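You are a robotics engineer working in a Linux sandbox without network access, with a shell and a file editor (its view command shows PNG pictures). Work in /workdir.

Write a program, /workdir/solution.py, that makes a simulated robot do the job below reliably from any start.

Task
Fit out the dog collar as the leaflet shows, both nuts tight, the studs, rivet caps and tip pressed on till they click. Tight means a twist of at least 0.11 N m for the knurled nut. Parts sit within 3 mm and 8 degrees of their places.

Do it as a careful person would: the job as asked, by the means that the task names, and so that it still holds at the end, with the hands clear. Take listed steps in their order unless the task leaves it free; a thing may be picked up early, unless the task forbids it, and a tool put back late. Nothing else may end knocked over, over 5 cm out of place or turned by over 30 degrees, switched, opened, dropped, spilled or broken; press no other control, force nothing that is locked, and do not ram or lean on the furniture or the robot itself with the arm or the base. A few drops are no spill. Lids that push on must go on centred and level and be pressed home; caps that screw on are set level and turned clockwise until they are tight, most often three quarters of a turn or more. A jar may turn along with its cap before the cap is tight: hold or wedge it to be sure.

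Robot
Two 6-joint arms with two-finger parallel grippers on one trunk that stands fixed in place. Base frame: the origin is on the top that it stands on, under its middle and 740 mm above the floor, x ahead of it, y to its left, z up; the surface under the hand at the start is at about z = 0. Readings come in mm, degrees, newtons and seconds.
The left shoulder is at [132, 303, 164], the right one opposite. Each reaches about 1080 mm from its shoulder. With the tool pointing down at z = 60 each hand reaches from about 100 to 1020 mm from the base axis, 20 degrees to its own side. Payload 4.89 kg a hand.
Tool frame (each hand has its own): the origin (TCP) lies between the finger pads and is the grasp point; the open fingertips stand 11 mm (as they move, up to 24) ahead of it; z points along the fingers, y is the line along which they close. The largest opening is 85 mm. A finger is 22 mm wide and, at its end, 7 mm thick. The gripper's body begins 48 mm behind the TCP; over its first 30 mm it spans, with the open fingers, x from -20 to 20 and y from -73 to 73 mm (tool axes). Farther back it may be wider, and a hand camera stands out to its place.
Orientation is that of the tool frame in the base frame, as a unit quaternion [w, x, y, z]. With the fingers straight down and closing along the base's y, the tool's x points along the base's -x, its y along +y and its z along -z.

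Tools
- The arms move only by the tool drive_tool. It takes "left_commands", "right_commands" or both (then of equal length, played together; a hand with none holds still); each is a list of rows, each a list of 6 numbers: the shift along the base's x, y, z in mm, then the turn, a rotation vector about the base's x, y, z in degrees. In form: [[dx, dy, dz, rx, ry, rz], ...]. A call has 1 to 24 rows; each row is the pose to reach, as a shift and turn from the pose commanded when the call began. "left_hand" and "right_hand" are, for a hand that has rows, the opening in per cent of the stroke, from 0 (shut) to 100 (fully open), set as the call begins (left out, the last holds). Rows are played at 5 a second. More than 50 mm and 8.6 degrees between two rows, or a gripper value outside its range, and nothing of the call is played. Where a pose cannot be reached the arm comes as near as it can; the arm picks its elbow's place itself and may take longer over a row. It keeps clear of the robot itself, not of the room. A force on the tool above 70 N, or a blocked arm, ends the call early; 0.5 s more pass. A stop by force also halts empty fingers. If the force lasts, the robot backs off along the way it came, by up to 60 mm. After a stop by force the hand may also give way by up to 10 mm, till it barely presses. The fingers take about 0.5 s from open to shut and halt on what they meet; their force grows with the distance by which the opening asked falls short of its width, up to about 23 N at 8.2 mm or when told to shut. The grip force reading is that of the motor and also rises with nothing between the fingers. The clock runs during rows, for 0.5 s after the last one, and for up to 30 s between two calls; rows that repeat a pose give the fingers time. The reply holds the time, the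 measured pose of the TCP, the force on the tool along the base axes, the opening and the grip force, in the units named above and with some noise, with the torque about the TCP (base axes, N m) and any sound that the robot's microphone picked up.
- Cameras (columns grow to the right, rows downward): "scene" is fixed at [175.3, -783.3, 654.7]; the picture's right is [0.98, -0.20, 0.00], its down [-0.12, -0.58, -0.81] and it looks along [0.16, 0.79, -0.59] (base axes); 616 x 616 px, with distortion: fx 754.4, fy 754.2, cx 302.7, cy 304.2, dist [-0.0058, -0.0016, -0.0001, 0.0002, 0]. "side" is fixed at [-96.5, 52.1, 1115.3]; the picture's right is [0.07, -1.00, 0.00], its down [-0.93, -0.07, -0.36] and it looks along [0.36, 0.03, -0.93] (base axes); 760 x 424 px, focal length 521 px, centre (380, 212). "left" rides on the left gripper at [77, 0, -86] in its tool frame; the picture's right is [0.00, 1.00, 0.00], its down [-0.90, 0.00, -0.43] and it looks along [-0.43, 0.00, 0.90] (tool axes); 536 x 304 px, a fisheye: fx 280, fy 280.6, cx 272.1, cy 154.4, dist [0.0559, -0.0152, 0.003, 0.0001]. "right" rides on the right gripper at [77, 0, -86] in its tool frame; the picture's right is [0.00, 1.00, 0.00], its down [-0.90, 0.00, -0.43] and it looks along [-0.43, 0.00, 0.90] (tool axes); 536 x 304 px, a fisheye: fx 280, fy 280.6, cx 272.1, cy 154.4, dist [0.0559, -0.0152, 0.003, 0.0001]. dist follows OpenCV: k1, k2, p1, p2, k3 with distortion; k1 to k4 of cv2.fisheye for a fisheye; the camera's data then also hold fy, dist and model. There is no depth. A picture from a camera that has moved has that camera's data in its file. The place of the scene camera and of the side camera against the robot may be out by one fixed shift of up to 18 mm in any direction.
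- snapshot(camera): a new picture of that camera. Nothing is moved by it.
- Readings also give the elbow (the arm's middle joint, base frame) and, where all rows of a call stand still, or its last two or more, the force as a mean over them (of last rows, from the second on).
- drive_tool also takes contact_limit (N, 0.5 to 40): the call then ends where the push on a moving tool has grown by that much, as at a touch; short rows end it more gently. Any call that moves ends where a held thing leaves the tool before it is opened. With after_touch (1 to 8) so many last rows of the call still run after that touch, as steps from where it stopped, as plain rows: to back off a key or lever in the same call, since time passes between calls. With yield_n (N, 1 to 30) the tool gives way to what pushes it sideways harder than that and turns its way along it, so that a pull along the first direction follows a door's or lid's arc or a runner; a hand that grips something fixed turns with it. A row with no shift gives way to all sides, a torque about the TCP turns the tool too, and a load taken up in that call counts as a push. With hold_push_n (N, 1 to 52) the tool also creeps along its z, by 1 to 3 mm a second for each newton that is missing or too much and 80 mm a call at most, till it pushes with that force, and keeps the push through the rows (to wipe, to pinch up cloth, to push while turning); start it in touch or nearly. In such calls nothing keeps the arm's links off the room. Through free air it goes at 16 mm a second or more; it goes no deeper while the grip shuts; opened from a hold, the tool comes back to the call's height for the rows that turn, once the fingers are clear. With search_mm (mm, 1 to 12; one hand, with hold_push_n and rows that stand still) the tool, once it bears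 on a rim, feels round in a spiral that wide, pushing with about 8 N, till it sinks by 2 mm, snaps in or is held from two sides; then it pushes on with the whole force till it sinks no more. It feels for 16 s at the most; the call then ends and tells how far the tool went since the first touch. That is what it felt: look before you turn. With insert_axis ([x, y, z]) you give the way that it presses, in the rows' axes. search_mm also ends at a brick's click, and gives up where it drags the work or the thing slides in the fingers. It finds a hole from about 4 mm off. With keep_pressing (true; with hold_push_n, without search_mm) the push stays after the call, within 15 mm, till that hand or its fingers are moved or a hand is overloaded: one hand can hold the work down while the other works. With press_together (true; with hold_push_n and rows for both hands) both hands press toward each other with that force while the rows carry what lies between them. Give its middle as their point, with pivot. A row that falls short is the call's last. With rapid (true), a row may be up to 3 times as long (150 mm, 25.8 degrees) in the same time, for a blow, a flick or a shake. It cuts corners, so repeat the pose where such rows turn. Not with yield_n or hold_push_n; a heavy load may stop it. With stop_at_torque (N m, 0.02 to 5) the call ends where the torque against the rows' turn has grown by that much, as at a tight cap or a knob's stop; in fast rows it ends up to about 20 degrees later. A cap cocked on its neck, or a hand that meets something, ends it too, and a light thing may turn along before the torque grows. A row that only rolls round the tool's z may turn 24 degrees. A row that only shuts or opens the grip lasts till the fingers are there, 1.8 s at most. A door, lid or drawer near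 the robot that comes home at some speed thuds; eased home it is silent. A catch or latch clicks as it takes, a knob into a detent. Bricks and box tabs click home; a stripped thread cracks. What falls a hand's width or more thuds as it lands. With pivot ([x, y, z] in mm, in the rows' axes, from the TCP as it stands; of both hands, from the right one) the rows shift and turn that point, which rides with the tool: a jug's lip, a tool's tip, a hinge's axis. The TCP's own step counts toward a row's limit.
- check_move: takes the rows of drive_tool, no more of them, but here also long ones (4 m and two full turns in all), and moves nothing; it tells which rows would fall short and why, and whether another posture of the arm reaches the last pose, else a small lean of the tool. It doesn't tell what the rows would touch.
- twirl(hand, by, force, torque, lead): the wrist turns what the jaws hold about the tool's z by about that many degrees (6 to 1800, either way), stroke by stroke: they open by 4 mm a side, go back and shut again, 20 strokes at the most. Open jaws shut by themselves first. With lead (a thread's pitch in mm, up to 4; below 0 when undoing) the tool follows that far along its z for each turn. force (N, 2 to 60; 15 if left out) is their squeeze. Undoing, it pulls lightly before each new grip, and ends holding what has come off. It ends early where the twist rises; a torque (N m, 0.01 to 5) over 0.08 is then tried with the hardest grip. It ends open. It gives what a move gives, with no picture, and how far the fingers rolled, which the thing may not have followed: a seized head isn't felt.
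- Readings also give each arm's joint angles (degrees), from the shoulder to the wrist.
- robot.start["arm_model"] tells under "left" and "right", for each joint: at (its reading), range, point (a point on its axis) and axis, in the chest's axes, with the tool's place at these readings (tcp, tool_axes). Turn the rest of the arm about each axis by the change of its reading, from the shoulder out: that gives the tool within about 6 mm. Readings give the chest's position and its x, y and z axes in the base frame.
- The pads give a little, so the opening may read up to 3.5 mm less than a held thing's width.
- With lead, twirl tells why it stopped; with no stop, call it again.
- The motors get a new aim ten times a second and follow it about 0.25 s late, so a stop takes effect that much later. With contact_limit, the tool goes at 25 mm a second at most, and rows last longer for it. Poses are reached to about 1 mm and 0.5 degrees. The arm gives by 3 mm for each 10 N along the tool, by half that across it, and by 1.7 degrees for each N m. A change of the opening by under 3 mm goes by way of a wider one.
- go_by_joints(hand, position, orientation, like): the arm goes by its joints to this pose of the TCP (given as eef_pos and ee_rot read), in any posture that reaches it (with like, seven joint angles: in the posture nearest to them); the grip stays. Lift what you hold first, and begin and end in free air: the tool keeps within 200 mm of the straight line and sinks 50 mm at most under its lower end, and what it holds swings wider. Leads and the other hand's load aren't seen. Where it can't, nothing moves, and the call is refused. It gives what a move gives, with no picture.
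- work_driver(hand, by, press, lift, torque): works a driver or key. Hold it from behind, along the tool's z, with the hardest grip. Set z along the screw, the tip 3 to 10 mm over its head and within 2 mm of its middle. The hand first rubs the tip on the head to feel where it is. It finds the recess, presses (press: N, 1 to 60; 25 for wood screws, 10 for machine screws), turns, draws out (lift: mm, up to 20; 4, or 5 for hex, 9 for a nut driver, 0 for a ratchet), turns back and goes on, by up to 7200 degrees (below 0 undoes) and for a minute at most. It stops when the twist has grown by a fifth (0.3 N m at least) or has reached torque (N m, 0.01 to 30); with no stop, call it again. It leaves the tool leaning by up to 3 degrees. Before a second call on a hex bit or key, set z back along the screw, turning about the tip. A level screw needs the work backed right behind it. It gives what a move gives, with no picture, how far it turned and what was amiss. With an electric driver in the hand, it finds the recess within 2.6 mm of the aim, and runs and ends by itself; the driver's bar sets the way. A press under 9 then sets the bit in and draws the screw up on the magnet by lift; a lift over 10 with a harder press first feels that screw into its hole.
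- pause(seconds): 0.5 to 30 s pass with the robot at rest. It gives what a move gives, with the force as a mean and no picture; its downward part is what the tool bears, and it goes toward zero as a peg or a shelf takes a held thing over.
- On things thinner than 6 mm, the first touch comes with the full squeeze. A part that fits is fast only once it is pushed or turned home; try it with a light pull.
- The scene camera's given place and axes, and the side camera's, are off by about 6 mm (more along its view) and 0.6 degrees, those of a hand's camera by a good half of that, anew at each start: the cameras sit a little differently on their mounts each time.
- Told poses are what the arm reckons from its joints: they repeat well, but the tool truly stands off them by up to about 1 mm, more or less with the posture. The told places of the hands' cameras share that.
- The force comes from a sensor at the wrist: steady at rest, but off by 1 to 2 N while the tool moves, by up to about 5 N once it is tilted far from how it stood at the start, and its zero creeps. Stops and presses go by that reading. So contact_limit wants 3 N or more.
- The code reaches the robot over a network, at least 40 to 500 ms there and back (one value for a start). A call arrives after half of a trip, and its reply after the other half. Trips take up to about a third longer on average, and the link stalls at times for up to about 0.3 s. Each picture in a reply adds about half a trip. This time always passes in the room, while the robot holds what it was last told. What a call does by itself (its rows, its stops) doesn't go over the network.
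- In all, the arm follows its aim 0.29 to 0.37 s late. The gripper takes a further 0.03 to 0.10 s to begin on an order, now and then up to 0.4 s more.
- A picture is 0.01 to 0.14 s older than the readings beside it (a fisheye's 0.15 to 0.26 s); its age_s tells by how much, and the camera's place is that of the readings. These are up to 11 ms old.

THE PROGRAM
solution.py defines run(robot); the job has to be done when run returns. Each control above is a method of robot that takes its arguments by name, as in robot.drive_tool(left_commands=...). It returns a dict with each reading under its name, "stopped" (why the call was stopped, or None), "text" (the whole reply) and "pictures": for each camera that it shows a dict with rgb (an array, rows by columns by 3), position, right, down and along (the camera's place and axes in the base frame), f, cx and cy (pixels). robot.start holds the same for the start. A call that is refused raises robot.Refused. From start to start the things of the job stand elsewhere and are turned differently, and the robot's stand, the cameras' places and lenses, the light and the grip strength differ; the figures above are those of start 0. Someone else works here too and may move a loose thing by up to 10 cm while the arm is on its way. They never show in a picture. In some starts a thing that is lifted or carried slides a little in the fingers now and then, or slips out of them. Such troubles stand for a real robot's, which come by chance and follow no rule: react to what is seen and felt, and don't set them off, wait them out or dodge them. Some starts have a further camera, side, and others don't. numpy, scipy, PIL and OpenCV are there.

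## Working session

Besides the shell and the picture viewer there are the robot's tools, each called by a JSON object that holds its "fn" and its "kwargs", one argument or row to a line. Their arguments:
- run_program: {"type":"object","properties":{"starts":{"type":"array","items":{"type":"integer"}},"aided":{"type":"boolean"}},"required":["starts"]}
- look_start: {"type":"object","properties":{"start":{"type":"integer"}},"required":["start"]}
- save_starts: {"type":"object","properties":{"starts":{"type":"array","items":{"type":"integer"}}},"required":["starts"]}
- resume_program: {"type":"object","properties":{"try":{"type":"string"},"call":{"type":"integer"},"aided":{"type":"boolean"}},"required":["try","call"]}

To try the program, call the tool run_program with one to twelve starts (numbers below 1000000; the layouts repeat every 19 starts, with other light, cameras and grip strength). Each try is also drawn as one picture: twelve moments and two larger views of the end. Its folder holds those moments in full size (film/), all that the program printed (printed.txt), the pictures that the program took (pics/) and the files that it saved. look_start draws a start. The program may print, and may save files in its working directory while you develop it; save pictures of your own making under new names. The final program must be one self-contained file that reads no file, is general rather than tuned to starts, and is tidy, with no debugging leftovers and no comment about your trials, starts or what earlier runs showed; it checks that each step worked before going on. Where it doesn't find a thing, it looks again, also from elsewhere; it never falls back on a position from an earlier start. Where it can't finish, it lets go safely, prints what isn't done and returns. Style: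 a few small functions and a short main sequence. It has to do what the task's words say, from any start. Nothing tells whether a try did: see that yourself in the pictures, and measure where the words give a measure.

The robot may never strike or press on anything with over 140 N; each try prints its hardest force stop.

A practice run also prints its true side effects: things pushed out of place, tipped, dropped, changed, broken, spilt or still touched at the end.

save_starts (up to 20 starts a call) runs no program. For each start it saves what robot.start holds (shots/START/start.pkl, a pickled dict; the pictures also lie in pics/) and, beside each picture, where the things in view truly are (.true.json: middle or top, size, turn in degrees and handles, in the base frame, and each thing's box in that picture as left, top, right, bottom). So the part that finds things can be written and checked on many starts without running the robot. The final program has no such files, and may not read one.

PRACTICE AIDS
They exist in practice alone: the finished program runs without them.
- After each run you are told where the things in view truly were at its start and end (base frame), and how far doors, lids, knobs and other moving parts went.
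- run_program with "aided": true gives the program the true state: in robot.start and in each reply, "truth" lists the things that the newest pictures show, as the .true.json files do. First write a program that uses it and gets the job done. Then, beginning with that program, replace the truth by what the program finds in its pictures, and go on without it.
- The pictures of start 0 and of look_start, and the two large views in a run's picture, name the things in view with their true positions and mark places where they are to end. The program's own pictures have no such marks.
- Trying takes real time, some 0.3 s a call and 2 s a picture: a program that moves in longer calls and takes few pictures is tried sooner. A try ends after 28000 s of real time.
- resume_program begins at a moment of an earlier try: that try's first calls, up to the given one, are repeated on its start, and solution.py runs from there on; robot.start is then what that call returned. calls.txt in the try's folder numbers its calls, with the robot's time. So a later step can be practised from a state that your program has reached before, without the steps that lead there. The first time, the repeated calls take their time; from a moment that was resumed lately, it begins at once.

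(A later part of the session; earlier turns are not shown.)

{"fn": "run_program", "kwargs": {
  "starts": [104,108,115,119,120,121,122,123,124,125,126,127],
  "aided": true
}}

```text
start 104: the program ran to its end; ended at 802 s after 817 calls; force stops 0; side effects: none; picture: runs/021_start104/film.png
truly, at the start (base frame, mm): buckle middle [270.0, 286.0, 16.0], turned -89.0 degrees; lead ring middle [271.0, 222.0, 16.0], turned -89.0 degrees; cover tab middle [299.0, 145.0, 16.0], turned -89.0 degrees; name plate middle [243.0, 144.0, 15.0], turned -89.0 degrees; knurled nut middle [155.0, 218.0, 5.0], turned 90.0 degrees; rivet cap middle [343.0, 45.0, 5.0], turned 30.0 degrees; knurled nut middle [473.0, 276.0, 5.0], turned 19.0 degrees; rivet cap middle [349.0, 186.0, 5.0], turned 154.0 degrees; stone stud middle [228.0, 2.0, 7.0], turned -122.0 degrees; cone stud middle [414.0, -324.0, 9.0], turned 119.0 degrees; stone stud middle [197.0, -273.0, 7.0], turned 15.0 degrees; stone stud middle [523.0, 132.0, 7.0], turned -69.0 degrees; cone stud middle [174.0, -70.0, 9.0], turned -113.0 degrees; stone stud middle [527.0, 45.0, 7.0], turned 26.0 degrees; strap tip middle [144.0, -226.0, 5.0], turned 162.0 degrees; pattern card middle [626.0, 184.0, 76.0], turned -89.0 degrees
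truly, at the end (base frame, mm): buckle middle [394.0, 288.0, 20.0], turned 91.0 degrees; lead ring middle [393.0, 178.0, 20.0], turned -90.0 degrees; cover tab middle [395.0, 232.0, 25.0], turned 91.0 degrees; name plate middle [395.0, 19.0, 19.0], turned 90.0 degrees; knurled nut middle [395.0, 210.0, 33.0], turned -156.0 degrees; rivet cap middle [396.0, 73.0, 23.0], turned 82.0 degrees; knurled nut middle [395.0, 254.0, 33.0], turned 133.0 degrees; rivet cap middle [349.0, 186.0, 5.0], turned 154.0 degrees; stone stud middle [228.0, 2.0, 7.0], turned -122.0 degrees; cone stud middle [414.0, -324.0, 9.0], turned 119.0 degrees; stone stud middle [197.0, -273.0, 7.0], turned 15.0 degrees; stone stud middle [523.0, 132.0, 7.0], turned -69.0 degrees; cone stud middle [174.0, -70.0, 9.0], turned -113.0 degrees; stone stud middle [527.0, 45.0, 7.0], turned 26.0 degrees; strap tip middle [144.0, -226.0, 5.0], turned 162.0 degrees; collar strap middle [395.0, 47.0, 22.0], turned -90.0 degrees
rivet cap the rivet cap has slid in the fingers
rivet cap the rivet cap is not in its place
rivet cap the rivet cap is not in its place
rivet cap no rivet cap could be taken up
rivet cap no rivet cap could be taken up
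rivet cap no rivet cap could be taken up
Stopped: no rivet cap could be taken up. Not fitted: rivet cap, rivet cap, teal stud, cone stud, red stud, red stud, cone stud, teal stud, strap tip
real 775 from 21:25:21

start 108: the program ran to its end; ended at 1023 s after 478 calls; force stops 0; side effects: none; picture: runs/021_start108/film.png
truly, at the start (base frame, mm): buckle middle [161.0, 285.0, 16.0], turned -95.0 degrees; lead ring middle [155.0, 221.0, 16.0], turned -95.0 degrees; cover tab middle [176.0, 141.0, 16.0], turned -95.0 degrees; name plate middle [120.0, 147.0, 15.0], turned -95.0 degrees; knurled nut middle [353.0, 84.0, 5.0], turned 143.0 degrees; rivet cap middle [392.0, 293.0, 5.0], turned -87.0 degrees; knurled nut middle [382.0, 202.0, 5.0], turned -7.0 degrees; rivet cap middle [227.0, 408.0, 5.0], turned -75.0 degrees; stone stud middle [83.0, -19.0, 7.0], turned 144.0 degrees; cone stud middle [403.0, 36.0, 9.0], turned 9.0 degrees; stone stud middle [183.0, -84.0, 7.0], turned -31.0 degrees; stone stud middle [403.0, 112.0, 7.0], turned -126.0 degrees; cone stud middle [59.0, 147.0, 9.0], turned -114.0 degrees; stone stud middle [166.0, 29.0, 7.0], turned 41.0 degrees; strap tip middle [190.0, -24.0, 5.0], turned -20.0 degrees; pattern card middle [494.0, 620.0, 76.0], turned -90.0 degrees
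truly, at the end (base frame, mm): buckle middle [294.0, 288.0, 20.0], turned 90.0 degrees; lead ring middle [295.0, 178.0, 20.0], turned -89.0 degrees; cover tab middle [294.0, 232.0, 25.0], turned 90.0 degrees; name plate middle [295.0, 18.0, 19.0], turned 90.0 degrees; knurled nut middle [295.0, 210.0, 33.0], turned -107.0 degrees; rivet cap middle [295.0, 51.0, 25.0], turned 3.0 degrees; knurled nut middle [295.0, 254.0, 33.0], turned 106.0 degrees; rivet cap middle [295.0, -13.0, 25.0], turned 45.0 degrees; stone stud middle [295.0, 144.0, 24.0], turned 101.0 degrees; cone stud middle [295.0, -74.0, 26.0], turned 100.0 degrees; stone stud middle [295.0, -42.0, 24.0], turned 59.0 degrees; stone stud middle [295.0, 80.0, 24.0], turned -36.0 degrees; cone stud middle [295.0, 112.0, 26.0], turned -24.0 degrees; stone stud middle [295.0, -106.0, 24.0], turned 131.0 degrees; strap tip middle [294.0, -205.0, 19.0], turned -90.0 degrees; collar strap middle [295.0, 47.0, 22.0], turned -90.0 degrees
buckle the buckle has slid in the fingers
real 808 from 21:25:49

start 115: the program ran to its end; ended at 821 s after 442 calls; force stops 0; side effects: none; picture: runs/021_start115/film.png
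truly, at the start (base frame, mm): buckle middle [178.0, 252.0, 16.0], turned -83.0 degrees; lead ring middle [185.0, 188.0, 16.0], turned -83.0 degrees; cover tab middle [222.0, 114.0, 16.0], turned -83.0 degrees; name plate middle [167.0, 107.0, 15.0], turned -83.0 degrees; knurled nut middle [409.0, 20.0, 5.0], turned -71.0 degrees; rivet cap middle [467.0, 152.0, 5.0], turned 19.0 degrees; knurled nut middle [280.0, 38.0, 5.0], turned -177.0 degrees; rivet cap middle [434.0, 192.0, 5.0], turned 159.0 degrees; stone stud middle [277.0, -6.0, 7.0], turned 71.0 degrees; cone stud middle [183.0, -62.0, 9.0], turned 38.0 degrees; stone stud middle [227.0, -139.0, 7.0], turned -173.0 degrees; stone stud middle [467.0, 19.0, 7.0], turned 36.0 degrees; cone stud middle [152.0, -292.0, 9.0], turned -23.0 degrees; stone stud middle [397.0, -81.0, 7.0], turned 162.0 degrees; strap tip middle [262.0, -320.0, 5.0], turned 1.0 degrees; leaflet middle [533.0, -274.0, 133.0], turned -89.0 degrees
truly, at the end (base frame, mm): buckle middle [346.0, 290.0, 20.0], turned 90.0 degrees; lead ring middle [346.0, 179.0, 20.0], turned -91.0 degrees; cover tab middle [346.0, 233.0, 25.0], turned 90.0 degrees; name plate middle [346.0, 21.0, 19.0], turned 90.0 degrees; knurled nut middle [345.0, 211.0, 33.0], turned 24.0 degrees; rivet cap middle [345.0, 52.0, 25.0], turned 108.0 degrees; knurled nut middle [345.0, 255.0, 33.0], turned -64.0 degrees; rivet cap middle [345.0, -12.0, 25.0], turned -111.0 degrees; stone stud middle [345.0, 145.0, 24.0], turned 161.0 degrees; cone stud middle [345.0, -73.0, 26.0], turned 128.0 degrees; stone stud middle [345.0, -41.0, 24.0], turned -82.0 degrees; stone stud middle [345.0, 81.0, 24.0], turned 125.0 degrees; cone stud middle [345.0, 113.0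, 26.0], turned 19.0 degrees; stone stud middle [345.0, -105.0, 24.0], turned -108.0 degrees; strap tip middle [345.0, -203.0, 19.0], turned -90.0 degrees; collar strap middle [345.0, 48.0, 22.0], turned -90.0 degrees
real 718 from 21:24:55

start 119: the program ran to its end; ended at 891 s after 504 calls; force stops 0; side effects: none; picture: runs/021_start119/film.png
truly, at the start (base frame, mm): buckle middle [187.0, 289.0, 16.0], turned -90.0 degrees; lead ring middle [187.0, 225.0, 16.0], turned -90.0 degrees; cover tab middle [215.0, 147.0, 16.0], turned -90.0 degrees; name plate middle [159.0, 147.0, 15.0], turned -90.0 degrees; knurled nut middle [105.0, 259.0, 5.0], turned -9.0 degrees; rivet cap middle [214.0, -50.0, 5.0], turned -87.0 degrees; knurled nut middle [164.0, -65.0, 5.0], turned -146.0 degrees; rivet cap middle [26.0, -94.0, 5.0], turned -34.0 degrees; stone stud middle [99.0, 221.0, 7.0], turned 52.0 degrees; cone stud middle [35.0, 99.0, 9.0], turned 36.0 degrees; stone stud middle [385.0, 131.0, 7.0], turned -50.0 degrees; stone stud middle [108.0, 34.0, 7.0], turned 95.0 degrees; cone stud middle [361.0, 26.0, 9.0], turned -122.0 degrees; stone stud middle [59.0, 279.0, 7.0], turned -106.0 degrees; strap tip middle [76.0, -66.0, 5.0], turned -143.0 degrees; pattern card middle [494.0, 620.0, 76.0], turned -90.0 degrees
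truly, at the end (base frame, mm): buckle middle [297.0, 289.0, 20.0], turned 90.0 degrees; lead ring middle [297.0, 179.0, 20.0], turned -90.0 degrees; cover tab middle [295.0, 233.0, 25.0], turned 90.0 degrees; name plate middle [295.0, 20.0, 19.0], turned 90.0 degrees; knurled nut middle [295.0, 211.0, 33.0], turned 103.0 degrees; rivet cap middle [295.0, 52.0, 25.0], turned 4.0 degrees; knurled nut middle [295.0, 255.0, 33.0], turned -28.0 degrees; rivet cap middle [295.0, -12.0, 25.0], turned 56.0 degrees; stone stud middle [295.0, 145.0, 24.0], turned 142.0 degrees; cone stud middle [295.0, 113.0, 26.0], turned 126.0 degrees; stone stud middle [295.0, 81.0, 24.0], turned 41.0 degrees; stone stud middle [295.0, -41.0, 24.0], turned -130.0 degrees; cone stud middle [295.0, -73.0, 26.0], turned -32.0 degrees; stone stud middle [295.0, -105.0, 24.0], turned -76.0 degrees; strap tip middle [295.0, -203.0, 18.0], turned -91.0 degrees; collar strap middle [295.0, 48.0, 22.0], turned -90.0 degrees
real 734 from 21:25:49

start 120: the program did not end by itself; ended at 56 s after 31 calls; force stops 0; side effects: none; picture: runs/021_start120/film.png
truly, at the start (base frame, mm): buckle middle [257.0, 20.0, 16.0], turned -89.0 degrees; lead ring middle [258.0, -45.0, 16.0], turned -89.0 degrees; cover tab middle [287.0, -122.0, 16.0], turned -89.0 degrees; name plate middle [231.0, -123.0, 15.0], turned -89.0 degrees; knurled nut middle [460.0, 109.0, 5.0], turned -166.0 degrees; rivet cap middle [183.0, -415.0, 5.0], turned -176.0 degrees; knurled nut middle [370.0, 152.0, 5.0], turned 8.0 degrees; rivet cap middle [342.0, -71.0, 5.0], turned 4.0 degrees; stone stud middle [232.0, -275.0, 7.0], turned 63.0 degrees; cone stud middle [282.0, -330.0,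 9.0], turned 172.0 degrees; stone stud middle [295.0, -602.0, 7.0], turned -37.0 degrees; stone stud middle [217.0, -344.0, 7.0], turned -23.0 degrees; cone stud middle [274.0, -214.0, 9.0], turned -66.0 degrees; stone stud middle [264.0, -456.0, 7.0], turned 148.0 degrees; strap tip middle [171.0, -514.0, 5.0], turned -41.0 degrees; parts rest middle [258.0, -62.0, 7.0], turned -89.0 degrees
truly, at the end (base frame, mm): buckle middle [257.0, 20.0, 16.0], turned -89.0 degrees; lead ring middle [258.0, -45.0, 16.0], turned -89.0 degrees; cover tab middle [287.0, -122.0, 16.0], turned -89.0 degrees; name plate middle [231.0, -123.0, 15.0], turned -89.0 degrees; knurled nut middle [460.0, 109.0, 5.0], turned -166.0 degrees; rivet cap middle [183.0, -415.0, 5.0], turned -176.0 degrees; knurled nut middle [370.0, 152.0, 5.0], turned 8.0 degrees; rivet cap middle [342.0, -71.0, 5.0], turned 4.0 degrees; stone stud middle [232.0, -275.0, 7.0], turned 63.0 degrees; cone stud middle [282.0, -330.0, 9.0], turned 172.0 degrees; stone stud middle [295.0, -602.0, 7.0], turned -37.0 degrees; stone stud middle [217.0, -344.0, 7.0], turned -23.0 degrees; cone stud middle [274.0, -214.0, 9.0], turned -66.0 degrees; stone stud middle [264.0, -456.0, 7.0], turned 148.0 degrees; strap tip middle [171.0, -514.0, 5.0], turned -41.0 degrees; collar strap middle [395.0, -252.0, 22.0], turned -90.0 degrees

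start 121: the program did not end by itself; ended at 49 s after 30 calls; force stops 0; side effects: none; picture: runs/021_start121/film.png
truly, at the start (base frame, mm): buckle middle [265.0, 78.0, 16.0], turned -110.0 degrees; lead ring middle [243.0, 18.0, 16.0], turned -110.0 degrees; cover tab middle [242.0, -64.0, 16.0], turned -110.0 degrees; name plate middle [190.0, -45.0, 15.0], turned -110.0 degrees; knurled nut middle [506.0, -18.0, 5.0], turned -65.0 degrees; rivet cap middle [484.0, 102.0, 5.0], turned -63.0 degrees; knurled nut middle [369.0, 181.0, 5.0], turned 67.0 degrees; rivet cap middle [191.0, -207.0, 5.0], turned 48.0 degrees; stone stud middle [481.0, -113.0, 7.0], turned 89.0 degrees; cone stud middle [531.0, -196.0, 9.0], turned 32.0 degrees; stone stud middle [296.0, -169.0, 7.0], turned 83.0 degrees; stone stud middle [188.0, -453.0, 7.0], turned -155.0 degrees; cone stud middle [451.0, -170.0, 9.0], turned -73.0 degrees; stone stud middle [495.0, -177.0, 7.0], turned 58.0 degrees; strap tip middle [270.0, -223.0, 5.0], turned -156.0 degrees; pattern card middle [617.0, 23.0, 76.0], turned -84.0 degrees
truly, at the end (base frame, mm): buckle middle [265.0, 78.0, 16.0], turned -110.0 degrees; lead ring middle [243.0, 18.0, 16.0], turned -110.0 degrees; cover tab middle [242.0, -64.0, 16.0], turned -110.0 degrees; name plate middle [190.0, -45.0, 15.0], turned -110.0 degrees; knurled nut middle [506.0, -18.0, 5.0], turned -65.0 degrees; rivet cap middle [484.0, 102.0, 5.0], turned -63.0 degrees; knurled nut middle [369.0, 181.0, 5.0], turned 67.0 degrees; rivet cap middle [191.0, -207.0, 5.0], turned 48.0 degrees; stone stud middle [481.0, -113.0, 7.0], turned 89.0 degrees; cone stud middle [531.0, -196.0, 9.0], turned 32.0 degrees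; stone stud middle [296.0, -169.0, 7.0], turned 83.0 degrees; stone stud middle [188.0, -453.0, 7.0], turned -155.0 degrees; cone stud middle [451.0, -170.0, 9.0], turned -73.0 degrees; stone stud middle [495.0, -177.0, 7.0], turned 58.0 degrees; strap tip middle [270.0, -223.0, 5.0], turned -156.0 degrees; collar strap middle [395.0, -152.0, 22.0], turned -90.0 degrees

start 122: the program ran to its end; ended at 744 s after 425 calls; force stops 0; side effects: none; picture: runs/021_start122/film.png
truly, at the start (base frame, mm): buckle middle [183.0, 302.0, 16.0], turned -90.0 degrees; lead ring middle [183.0, 238.0, 16.0], turned -90.0 degrees; cover tab middle [210.0, 160.0, 16.0], turned -90.0 degrees; name plate middle [154.0, 161.0, 15.0], turned -90.0 degrees; knurled nut middle [221.0, 367.0, 5.0], turned -38.0 degrees; rivet cap middle [365.0, 103.0, 5.0], turned 110.0 degrees; knurled nut middle [393.0, 292.0, 5.0], turned -156.0 degrees; rivet cap middle [49.0, 220.0, 5.0], turned -55.0 degrees; stone stud middle [397.0, -10.0, 7.0], turned 165.0 degrees; cone stud middle [405.0, 181.0, 9.0], turned -179.0 degrees; stone stud middle [124.0, 61.0, 7.0], turned 85.0 degrees; stone stud middle [80.0, 104.0, 7.0], turned 78.0 degrees; cone stud middle [116.0, -90.0, 9.0], turned 59.0 degrees; stone stud middle [172.0, -159.0, 7.0], turned -164.0 degrees; strap tip middle [416.0, 11.0, 5.0], turned 36.0 degrees; pattern card middle [494.0, 620.0, 76.0], turned -90.0 degrees
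truly, at the end (base frame, mm): buckle middle [295.0, 290.0, 20.0], turned 90.0 degrees; lead ring middle [295.0, 180.0, 20.0], turned -90.0 degrees; cover tab middle [295.0, 234.0, 25.0], turned 90.0 degrees; name plate middle [295.0, 20.0, 19.0], turned 90.0 degrees; knurled nut middle [295.0, 211.0, 33.0], turned 59.0 degrees; rivet cap middle [295.0, 52.0, 25.0], turned -160.0 degrees; knurled nut middle [295.0, 255.0, 33.0], turned -44.0 degrees; rivet cap middle [295.0, -12.0, 25.0], turned 37.0 degrees; stone stud middle [295.0, -105.0, 24.0], turned -135.0 degrees; cone stud middle [295.0, 113.0, 26.0], turned -89.0 degrees; stone stud middle [295.0, 81.0, 24.0], turned -171.0 degrees; stone stud middle [295.0, -41.0, 24.0], turned 167.0 degrees; cone stud middle [295.0, -73.0, 26.0], turned 149.0 degrees; stone stud middle [295.0, 145.0, 24.0], turned -74.0 degrees; strap tip middle [295.0, -203.0, 20.0], turned -90.0 degrees; collar strap middle [295.0, 48.0, 22.0], turned -90.0 degrees
real 637 from 21:25:45

start 123: the program ran to its end; ended at 1151 s after 1792 calls; force stops 0; side effects: none; picture: runs/021_start123/film.png
truly, at the start (base frame, mm): buckle middle [270.0, 286.0, 16.0], turned -89.0 degrees; lead ring middle [271.0, 222.0, 16.0], turned -89.0 degrees; cover tab middle [300.0, 145.0, 16.0], turned -89.0 degrees; name plate middle [244.0, 144.0, 15.0], turned -89.0 degrees; knurled nut middle [155.0, 218.0, 5.0], turned 90.0 degrees; rivet cap middle [343.0, 45.0, 5.0], turned 30.0 degrees; knurled nut middle [473.0, 276.0, 5.0], turned 19.0 degrees; rivet cap middle [349.0, 186.0, 5.0], turned 154.0 degrees; stone stud middle [228.0, 2.0, 7.0], turned -122.0 degrees; cone stud middle [414.0, -324.0, 9.0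], turned 119.0 degrees; stone stud middle [197.0, -274.0, 7.0], turned 15.0 degrees; stone stud middle [523.0, 132.0, 7.0], turned -69.0 degrees; cone stud middle [174.0, -70.0, 9.0], turned -113.0 degrees; stone stud middle [527.0, 45.0, 7.0], turned 26.0 degrees; strap tip middle [144.0, -226.0, 5.0], turned 162.0 degrees; leaflet middle [585.0, -303.0, 133.0], turned -98.0 degrees
truly, at the end (base frame, mm): buckle middle [394.0, 289.0, 20.0], turned 90.0 degrees; lead ring middle [394.0, 179.0, 20.0], turned -89.0 degrees; cover tab middle [394.0, 233.0, 25.0], turned 90.0 degrees; name plate middle [394.0, 21.0, 19.0], turned 90.0 degrees; knurled nut middle [395.0, 211.0, 33.0], turned -113.0 degrees; rivet cap middle [395.0, 52.0, 25.0], turned 120.0 degrees; knurled nut middle [395.0, 255.0, 33.0], turned 128.0 degrees; rivet cap middle [349.0, 186.0, 5.0], turned 157.0 degrees; stone stud middle [228.0, 2.0, 7.0], turned -122.0 degrees; cone stud middle [414.0, -324.0, 9.0], turned 119.0 degrees; stone stud middle [197.0, -274.0, 7.0], turned 15.0 degrees; stone stud middle [523.0, 132.0, 7.0], turned -69.0 degrees; cone stud middle [174.0, -70.0, 9.0], turned -113.0 degrees; stone stud middle [527.0, 45.0, 7.0], turned 26.0 degrees; strap tip middle [144.0, -226.0, 5.0], turned 162.0 degrees; collar strap middle [395.0, 48.0, 22.0], turned -90.0 degrees
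buckle the part slipped out of the fingers
knurled nut the part slipped out of the fingers
rivet cap no rivet cap could be taken up
rivet cap no rivet cap could be taken up
rivet cap no rivet cap could be taken up
rivet cap no rivet cap could be taken up
rivet cap no rivet cap could be taken up
rivet cap no rivet cap could be taken up
Stopped: no rivet cap could be taken up. Not fitted: rivet cap, teal stud, cone stud, red stud, red stud, cone stud, teal stud, strap tip
real 1105 from 21:24:55

start 124: the program ran to its end; ended at 731 s after 417 calls; force stops 0; side effects: none; picture: runs/021_start124/film.png
truly, at the start (base frame, mm): buckle middle [244.0, 197.0, 16.0], turned -77.0 degrees; lead ring middle [258.0, 135.0, 16.0], turned -77.0 degrees; cover tab middle [303.0, 65.0, 16.0], turned -77.0 degrees; name plate middle [248.0, 53.0, 15.0], turned -77.0 degrees; knurled nut middle [446.0, 282.0, 5.0], turned -27.0 degrees; rivet cap middle [509.0, -55.0, 5.0], turned 30.0 degrees; knurled nut middle [471.0, -62.0, 5.0], turned 64.0 degrees; rivet cap middle [301.0, -197.0, 5.0], turned -62.0 degrees; stone stud middle [333.0, -93.0, 7.0], turned -73.0 degrees; cone stud middle [302.0, -151.0, 9.0], turned -7.0 degrees; stone stud middle [126.0, -162.0, 7.0], turned -140.0 degrees; stone stud middle [142.0, 97.0, 7.0], turned -41.0 degrees; cone stud middle [257.0, -254.0, 9.0], turned 59.0 degrees; stone stud middle [161.0, -96.0, 7.0], turned 159.0 degrees; strap tip middle [274.0, -51.0, 5.0], turned 138.0 degrees; leaflet middle [602.0, -353.0, 133.0], turned -95.0 degrees
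truly, at the end (base frame, mm): buckle middle [393.0, 189.0, 20.0], turned 90.0 degrees; lead ring middle [393.0, 79.0, 20.0], turned -91.0 degrees; cover tab middle [394.0, 132.0, 25.0], turned 91.0 degrees; name plate middle [394.0, -79.0, 19.0], turned 90.0 degrees; knurled nut middle [395.0, 111.0, 33.0], turned 86.0 degrees; rivet cap middle [394.0, -48.0, 25.0], turned 118.0 degrees; knurled nut middle [395.0, 155.0, 33.0], turned -168.0 degrees; rivet cap middle [394.0, -112.0, 25.0], turned 27.0 degrees; stone stud middle [394.0, -205.0, 24.0], turned 16.0 degrees; cone stud middle [395.0, 13.0, 26.0], turned 83.0 degrees; stone stud middle [394.0, -19.0, 24.0], turned -50.0 degrees; stone stud middle [394.0, -141.0, 24.0], turned 49.0 degrees; cone stud middle [394.0, -173.0, 26.0], turned 149.0 degrees; stone stud middle [395.0, 45.0, 24.0], turned -110.0 degrees; strap tip middle [394.0, -303.0, 20.0], turned -90.0 degrees; collar strap middle [394.0, -52.0, 22.0], turned -90.0 degrees
real 651 from 21:25:19

start 125: the program ran to its end; ended at 844 s after 530 calls; force stops 0; side effects: none; picture: runs/021_start125/film.png
truly, at the start (base frame, mm): buckle middle [244.0, 258.0, 16.0], turned -87.0 degrees; lead ring middle [247.0, 194.0, 16.0], turned -87.0 degrees; cover tab middle [279.0, 118.0, 16.0], turned -87.0 degrees; name plate middle [223.0, 115.0, 15.0], turned -87.0 degrees; knurled nut middle [501.0, 173.0, 5.0], turned -89.0 degrees; rivet cap middle [467.0, -131.0, 5.0], turned -153.0 degrees; knurled nut middle [336.0, 77.0, 5.0], turned -116.0 degrees; rivet cap middle [297.0, -23.0, 5.0], turned -107.0 degrees; stone stud middle [242.0, -83.0, 7.0], turned 30.0 degrees; cone stud middle [276.0, -151.0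, 9.0], turned -103.0 degrees; stone stud middle [100.0, -167.0, 7.0], turned -11.0 degrees; stone stud middle [207.0, -233.0, 7.0], turned -143.0 degrees; cone stud middle [278.0, -89.0, 9.0], turned -140.0 degrees; stone stud middle [190.0, -336.0, 7.0], turned -62.0 degrees; strap tip middle [256.0, -197.0, 5.0], turned 87.0 degrees; leaflet middle [602.0, -307.0, 133.0], turned -91.0 degrees
truly, at the end (base frame, mm): buckle middle [395.0, 239.0, 20.0], turned 90.0 degrees; lead ring middle [394.0, 128.0, 20.0], turned -90.0 degrees; cover tab middle [394.0, 183.0, 25.0], turned 90.0 degrees; name plate middle [395.0, -30.0, 19.0], turned 90.0 degrees; knurled nut middle [395.0, 161.0, 33.0], turned 12.0 degrees; rivet cap middle [395.0, 2.0, 25.0], turned -63.0 degrees; knurled nut middle [395.0, 205.0, 33.0], turned -12.0 degrees; rivet cap middle [395.0, -62.0, 25.0], turned -18.0 degrees; stone stud middle [395.0, 95.0, 24.0], turned 120.0 degrees; cone stud middle [395.0, 63.0, 26.0], turned -14.0 degrees; stone stud middle [395.0, -91.0, 24.0], turned 78.0 degrees; stone stud middle [395.0, 31.0, 24.0], turned -54.0 degrees; cone stud middle [395.0, -123.0, 26.0], turned -51.0 degrees; stone stud middle [395.0, -155.0, 24.0], turned 14.0 degrees; strap tip middle [395.0, -253.0, 18.0], turned -90.0 degrees; collar strap middle [395.0, -2.0, 22.0], turned -90.0 degrees
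real 728 from 21:25:18

start 126: the program did not end by itself; ended at 51 s after 30 calls; force stops 0; side effects: none; picture: runs/021_start126/film.png
truly, at the start (base frame, mm): buckle middle [171.0, 179.0, 16.0], turned -67.0 degrees; lead ring middle [196.0, 120.0, 16.0], turned -67.0 degrees; cover tab middle [252.0, 60.0, 16.0], turned -67.0 degrees; name plate middle [200.0, 38.0, 15.0], turned -67.0 degrees; knurled nut middle [251.0, 296.0, 5.0], turned 92.0 degrees; rivet cap middle [478.0, -44.0, 5.0], turned 105.0 degrees; knurled nut middle [492.0, 181.0, 5.0], turned 79.0 degrees; rivet cap middle [286.0, -74.0, 5.0], turned -39.0 degrees; stone stud middle [324.0, 2.0, 7.0], turned 169.0 degrees; cone stud middle [162.0, -198.0, 9.0], turned 8.0 degrees; stone stud middle [271.0, -116.0, 7.0], turned -154.0 degrees; stone stud middle [467.0, -264.0, 7.0], turned 131.0 degrees; cone stud middle [363.0, -323.0, 9.0], turned 176.0 degrees; stone stud middle [478.0, 16.0, 7.0], turned -6.0 degrees; strap tip middle [174.0, -74.0, 5.0], turned -175.0 degrees; leaflet middle [618.0, -333.0, 133.0], turned -87.0 degrees
truly, at the end (base frame, mm): buckle middle [171.0, 179.0, 16.0], turned -67.0 degrees; lead ring middle [196.0, 120.0, 16.0], turned -67.0 degrees; cover tab middle [252.0, 60.0, 16.0], turned -67.0 degrees; name plate middle [200.0, 38.0, 15.0], turned -67.0 degrees; knurled nut middle [251.0, 296.0, 5.0], turned 92.0 degrees; rivet cap middle [478.0, -44.0, 5.0], turned 105.0 degrees; knurled nut middle [492.0, 181.0, 5.0], turned 79.0 degrees; rivet cap middle [286.0, -74.0, 5.0], turned -39.0 degrees; stone stud middle [324.0, 2.0, 7.0], turned 169.0 degrees; cone stud middle [162.0, -198.0, 9.0], turned 8.0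 degrees; stone stud middle [271.0, -116.0, 7.0], turned -154.0 degrees; stone stud middle [467.0, -264.0, 7.0], turned 131.0 degrees; cone stud middle [363.0, -323.0, 9.0], turned 176.0 degrees; stone stud middle [478.0, 16.0, 7.0], turned -6.0 degrees; strap tip middle [174.0, -74.0, 5.0], turned -175.0 degrees; collar strap middle [395.0, -2.0, 22.0], turned -90.0 degrees

start 127: the program ran to its end; ended at 834 s after 488 calls; force stops 0; side effects: none; picture: runs/021_start127/film.png
truly, at the start (base frame, mm): buckle middle [161.0, 285.0, 16.0], turned -95.0 degrees; lead ring middle [155.0, 221.0, 16.0], turned -95.0 degrees; cover tab middle [176.0, 141.0, 16.0], turned -95.0 degrees; name plate middle [120.0, 147.0, 15.0], turned -95.0 degrees; knurled nut middle [353.0, 84.0, 5.0], turned 143.0 degrees; rivet cap middle [392.0, 293.0, 5.0], turned -87.0 degrees; knurled nut middle [382.0, 202.0, 5.0], turned -7.0 degrees; rivet cap middle [227.0, 408.0, 5.0], turned -75.0 degrees; stone stud middle [83.0, -19.0, 7.0], turned 144.0 degrees; cone stud middle [403.0, 36.0, 9.0], turned 9.0 degrees; stone stud middle [183.0, -84.0, 7.0], turned -31.0 degrees; stone stud middle [403.0, 112.0, 7.0], turned -126.0 degrees; cone stud middle [59.0, 147.0, 9.0], turned -114.0 degrees; stone stud middle [166.0, 29.0, 7.0], turned 41.0 degrees; strap tip middle [190.0, -24.0, 5.0], turned -20.0 degrees; pattern card middle [494.0, 620.0, 76.0], turned -90.0 degrees
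truly, at the end (base frame, mm): buckle middle [294.0, 289.0, 20.0], turned 90.0 degrees; lead ring middle [295.0, 179.0, 20.0], turned -90.0 degrees; cover tab middle [295.0, 233.0, 25.0], turned 90.0 degrees; name plate middle [295.0, 20.0, 19.0], turned 90.0 degrees; knurled nut middle [295.0, 255.0, 33.0], turned -97.0 degrees; rivet cap middle [295.0, 52.0, 25.0], turned 3.0 degrees; knurled nut middle [295.0, 211.0, 33.0], turned 112.0 degrees; rivet cap middle [295.0, -12.0, 25.0], turned 45.0 degrees; stone stud middle [295.0, 145.0, 24.0], turned 102.0 degrees; cone stud middle [295.0, -73.0, 26.0], turned 101.0 degrees; stone stud middle [295.0, -41.0, 24.0], turned 59.0 degrees; stone stud middle [295.0, 81.0, 24.0], turned -36.0 degrees; cone stud middle [295.0, 113.0, 26.0], turned -23.0 degrees; stone stud middle [295.0, -105.0, 24.0], turned 131.0 degrees; strap tip middle [295.0, -203.0, 18.0], turned -90.0 degrees; collar strap middle [295.0, 48.0, 22.0], turned -90.0 degrees
buckle the buckle has slid in the fingers
real 764 from 21:24:55
```

```bash
cd /workdir; for s in 120 121 126; do ls runs/021_start$s; cat runs/021_start$s/printed.txt | tail -3; tail -2 runs/021_start$s/log.txt | cut -c1-150; tail -1 runs/021_start$s/calls.txt | cut -c1-200; done; free -m; cat /sys/fs/cgroup/memory.max /sys/fs/cgroup/memory.events 2>/dev/null; dmesg 2>/dev/null | tail -3
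```

```text
calls.txt
film
film.png
log.txt
pics
printed.txt
rec.pkl
solution.py
  #31 picture 12
CALIB [395.02, -250.4, 0.0, -90.02, 0.0] 0.73 [1.08, -0.01, 7.01, -0.38, 0.07, -0.28]
31 55.5 s snapshot
calls.txt
film
film.png
log.txt
pics
printed.txt
rec.pkl
solution.py
  #30 picture 12
CALIB [395.5, -150.44, 0.0, -89.98, 0.0] 0.71 [-2.98, -0.72, 0.44, -0.52, 0.16, -0.43]
30 49.2 s snapshot
calls.txt
film
film.png
log.txt
pics
printed.txt
rec.pkl
solution.py
  #30 picture 12
CALIB [393.8, -0.01, 0.0, -90.04, 0.0] 0.7 [1.25, 3.73, -0.54, 0.22, 0.04, -0.13]
30 50.8 s snapshot
               total        used        free      shared  buff/cache   available
Mem:            3984         333        3697          13         155        3650
Swap:              0           0           0
```

```bash
cd /workdir && for s in 104 123; do echo == $s; f=runs/021_start$s/log.txt; awk '/===== rivet cap -2/{p=1} p' $f | grep -vE "^  #|AGAIN" | cut -c1-175 | head -34; done
```

```text
== 104
===== rivet cap -2
PLAN [342.39, 44.42, 26.2, 0.0, 0.0] Grip(yaw=0, width=12, aside=0, tilt=0) cost 0.0
LOCATE rivet cap 0.48 [342.57, 45.3, 0.0, 0.0, 0.0] TRUE rivet cap [343.0, 45.0, 5.0] yaw 30.0 tilt 0 [0.0, 10.0]
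PLAN [334.57, 45.3, 26.2, 0.0, 0.0] Grip(yaw=0, width=12, aside=-8, tilt=0) cost 8.0
LOCATE rivet cap 0.76 [342.91, 44.95, 0.0, 0.0, 0.0] TRUE rivet cap [343.0, 45.0, 5.0] yaw 30.0 tilt 0 [0.0, 10.0]
HELD rivet cap fit 0.28 [-3.24, 0.45, 0.01] 0.0 [0.12, 0.21, 0.28, 0.19] [394.03, 52.85, 41.44, 90.0, 0.0] TRUE rivet cap [395.0, 52.0, 88.0] yaw 110.0 tilt 2 [83.0, 93.0]
MISHAP the rivet cap has slid in the fingers
===== rivet cap -2
ROOM 30.37 30.0
PLAN [324.0, 14.0, 26.2, 75.0, 0.0] Grip(yaw=75, width=12, aside=0, tilt=0) cost 0.0
PICK FAILED no rivet cap is there [324.0, 14.0, 0.0, 0.0, 0.0]
PLAN [292.73, 19.15, 26.2, 75.0, 0.0] Grip(yaw=75, width=12, aside=0, tilt=0) cost 0.0
LOCATE rivet cap 0.49 [291.32, 18.03, 0.0, 0.0, 0.0] TRUE rivet cap [292.0, 18.0, 6.0] yaw -98.0 tilt 90 [-2.0, 13.0]
PLAN [291.32, 18.03, 26.2, 75.0, 0.0] Grip(yaw=75, width=12, aside=0, tilt=0) cost 0.0
LOCATE rivet cap 0.42 [291.27, 18.56, 0.0, 0.0, 0.0] TRUE rivet cap [292.0, 18.0, 6.0] yaw -98.0 tilt 90 [-2.0, 13.0]
HELD rivet cap fit 0.66 [0.02, -0.45, -0.0] 0.0 [0.66, 0.52, 0.18, 0.51] [393.96, 52.85, 42.14, 90.0, 0.0] TRUE rivet cap [395.0, 51.0, 49.0] yaw -94.0 tilt 91 [42.0, 56.0]
STRAP 0.76 [-0.1, 0.2, -0.76, -0.02, 0.0]
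LOWERED 4 [0.47, 0.19, 4.86, -0.49, -0.16] False
LOWERED 4 [0.57, 0.19, 4.86, -0.49, -0.16] False
SEARCHED [-3.53, -2.01, 2.56, 0.32, 0.24] False
LOWERED 11 [-3.43, -1.01, 3.16, -0.65, 0.08] False
LOWERED 22 [1.04, 0.61, 2.32, -0.65, 0.0] False
STRAP 0.71 [0.24, 1.01, -0.14, 0.14, -0.01]
SEATED rivet cap False 0.34 [1.69, 0.34, -0.14] [395.0, 53.1, 19.86, -89.87, 0.0] TRUE rivet cap [388.0, 50.0, 26.0] yaw -96.0 tilt 90 [18.0, 33.0]
MISHAP the rivet cap is not in its place
===== rivet cap -2
PLAN [396.69, 53.44, 46.2, -30.0, 0.0] Grip(yaw=-30, width=12, aside=0, tilt=0) cost 0.0
LOCATE rivet cap 0.82 [386.7, 49.5, 20.0, 0.0, 0.0] TRUE rivet cap [388.0, 50.0, 26.0] yaw -96.0 tilt 90 [18.0, 33.0]
PLAN [386.7, 49.5, 46.2, 45.0, 0.0] Grip(yaw=45, width=12, aside=0, tilt=0) cost 259.4
LOCATE rivet cap 0.45 [387.04, 49.59, 20.0, 0.0, 0.0] TRUE rivet cap [388.0, 50.0, 26.0] yaw -96.0 tilt 90 [18.0, 33.0]
HELD rivet cap fit 0.41 [-0.49, 0.74, 0.01] 0.0 [0.41, 0.34, 0.3, 0.4] [394.57, 52.33, 42.17, 90.0, 0.0] TRUE rivet cap [396.0, 52.0, 48.0] yaw -52.0 tilt 90 [41.0, 56.0]
STRAP 0.66 [0.56, 0.57, -0.34, 0.09, -0.03]
LOWERED 4 [0.54, 0.12, 5.05, -0.81, -0.32] False
LOWERED 4 [0.64, 0.12, 5.05, -0.81, -0.32] False
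== 123
===== rivet cap -2
PLAN [343.69, 44.65, 26.2, 0.0, 0.0] Grip(yaw=0, width=12, aside=0, tilt=0) cost 0.0
LOCATE rivet cap 0.46 [343.54, 46.39, 0.0, 0.0, 0.0] TRUE rivet cap [343.0, 45.0, 5.0] yaw 30.0 tilt 0 [0.0, 10.0]
PLAN [335.54, 46.39, 26.2, 0.0, 0.0] Grip(yaw=0, width=12, aside=-8, tilt=0) cost 8.0
LOCATE rivet cap 0.72 [343.6, 44.67, 0.0, 0.0, 0.0] TRUE rivet cap [343.0, 45.0, 5.0] yaw 30.0 tilt 0 [0.0, 10.0]
HELD rivet cap fit 0.77 [0.07, -0.04, -0.0] 0.0 [0.77, 0.75, 0.3, 0.59] [394.41, 52.07, 41.45, 90.0, 0.0] TRUE rivet cap [395.0, 51.0, 46.0] yaw 120.0 tilt 0 [41.0, 51.0]
STRAP 0.68 [0.04, -0.13, -0.3, 0.05, 0.02]
LOWERED 4 [0.1, -0.03, 1.71, 0.4, -0.0] False
LOWERED 11 [-0.1, 0.37, 0.41, 0.49, -0.0] True
STRAP 0.7 [-0.04, -0.4, -0.53, 0.1, -0.03]
SEATED rivet cap True 0.86 [-0.4, 0.33, -0.1] [394.86, 51.68, 19.47, -89.89, 0.0] TRUE rivet cap [395.0, 52.0, 25.0] yaw 120.0 tilt 0 [20.0, 30.0]
===== rivet cap 62
PLAN [348.87, 185.4, 26.2, 0.0, 0.0] Grip(yaw=0, width=12, aside=0, tilt=0) cost 0.0
LOCATE rivet cap 0.29 [350.13, 186.12, 0.0, 0.0, 0.0] TRUE rivet cap [349.0, 186.0, 5.0] yaw 154.0 tilt 0 [0.0, 10.0]
PICK FAILED no rivet cap is there [348.87, 185.4, 0.0, 0.0, 0.0]
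PLAN [289.68, 521.82, 27.12, -75.0, 15.0] Grip(yaw=-75, width=12, aside=0, tilt=15) cost 16.5
PICK FAILED no rivet cap is there [289.35, 523.06, 0.0, 0.0, 0.0]
PLAN [357.86, 559.84, 27.03, -75.0, 35.0] Grip(yaw=-75, width=12, aside=0, tilt=35) cost 36.5
PICK FAILED no rivet cap is there [356.0, 566.81, 0.0, 0.0, 0.0]
PLAN [293.23, 571.71, 39.49, -75.0, 35.0] Grip(yaw=-75, width=12, aside=0, tilt=35) cost 36.5
PICK FAILED no rivet cap is there [291.37, 578.67, 13.0, 0.0, 0.0]
PLAN [292.61, 578.16, 31.49, -75.0, 35.0] Grip(yaw=-75, width=12, aside=0, tilt=35) cost 36.5
PICK FAILED no rivet cap is there [290.75, 585.13, 5.0, 0.0, 0.0]
MISHAP no rivet cap could be taken up
===== rivet cap 62
PLAN [349.73, 185.36, 26.2, 75.0, 0.0] Grip(yaw=75, width=12, aside=0, tilt=0) cost 0.0
LOCATE rivet cap 0.57 [349.82, 185.41, 0.0, 0.0, 0.0] TRUE rivet cap [349.0, 186.0, 5.0] yaw 154.0 tilt 0 [0.0, 10.0]
PLAN [342.09, 187.48, 26.2, -15.0, 0.0] Grip(yaw=-15, width=12, aside=-8, tilt=0) cost 47.8
LOCATE rivet cap 0.4 [345.25, 187.09, 0.0, 0.0, 0.0] TRUE rivet cap [349.0, 186.0, 5.0] yaw 154.0 tilt 0 [0.0, 10.0]
PICK FAILED the rivet cap was missed [349.73, 185.36, 0.0, 0.0, 0.0]
PLAN [357.74, 560.41, 27.03, -75.0, 35.0] Grip(yaw=-75, width=12, aside=0, tilt=35) cost 38.0
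PICK FAILED no rivet cap is there [355.87, 567.38, 0.0, 0.0, 0.0]
PLAN [291.79, 578.6, 27.03, -75.0, 35.0] Grip(yaw=-75, width=12, aside=0, tilt=35) cost 38.0
PICK FAILED no rivet cap is there [289.92, 585.57, 0.0, 0.0, 0.0]
```

```bash
cd /workdir && wc -l vision.py motion.py job.py debug.py && cat build.sh
```

```text
  328 vision.py
   99 motion.py
  498 job.py
   39 debug.py
  964 total
#!/bin/sh
# usage: build.sh parts...  -> solution.py
for f in "$@"; do cat $f; echo; echo; done | cat -s | python3 -c "
import sys,re
s=sys.stdin.read()
s=re.sub(r'\n\n(?=(def |class |@dataclass))', '\n\n\n', s)
open('/workdir/solution.py','w').write(s.rstrip()+'\n')"
python3 -m py_compile /workdir/solution.py && wc -l /workdir/solution.py
```

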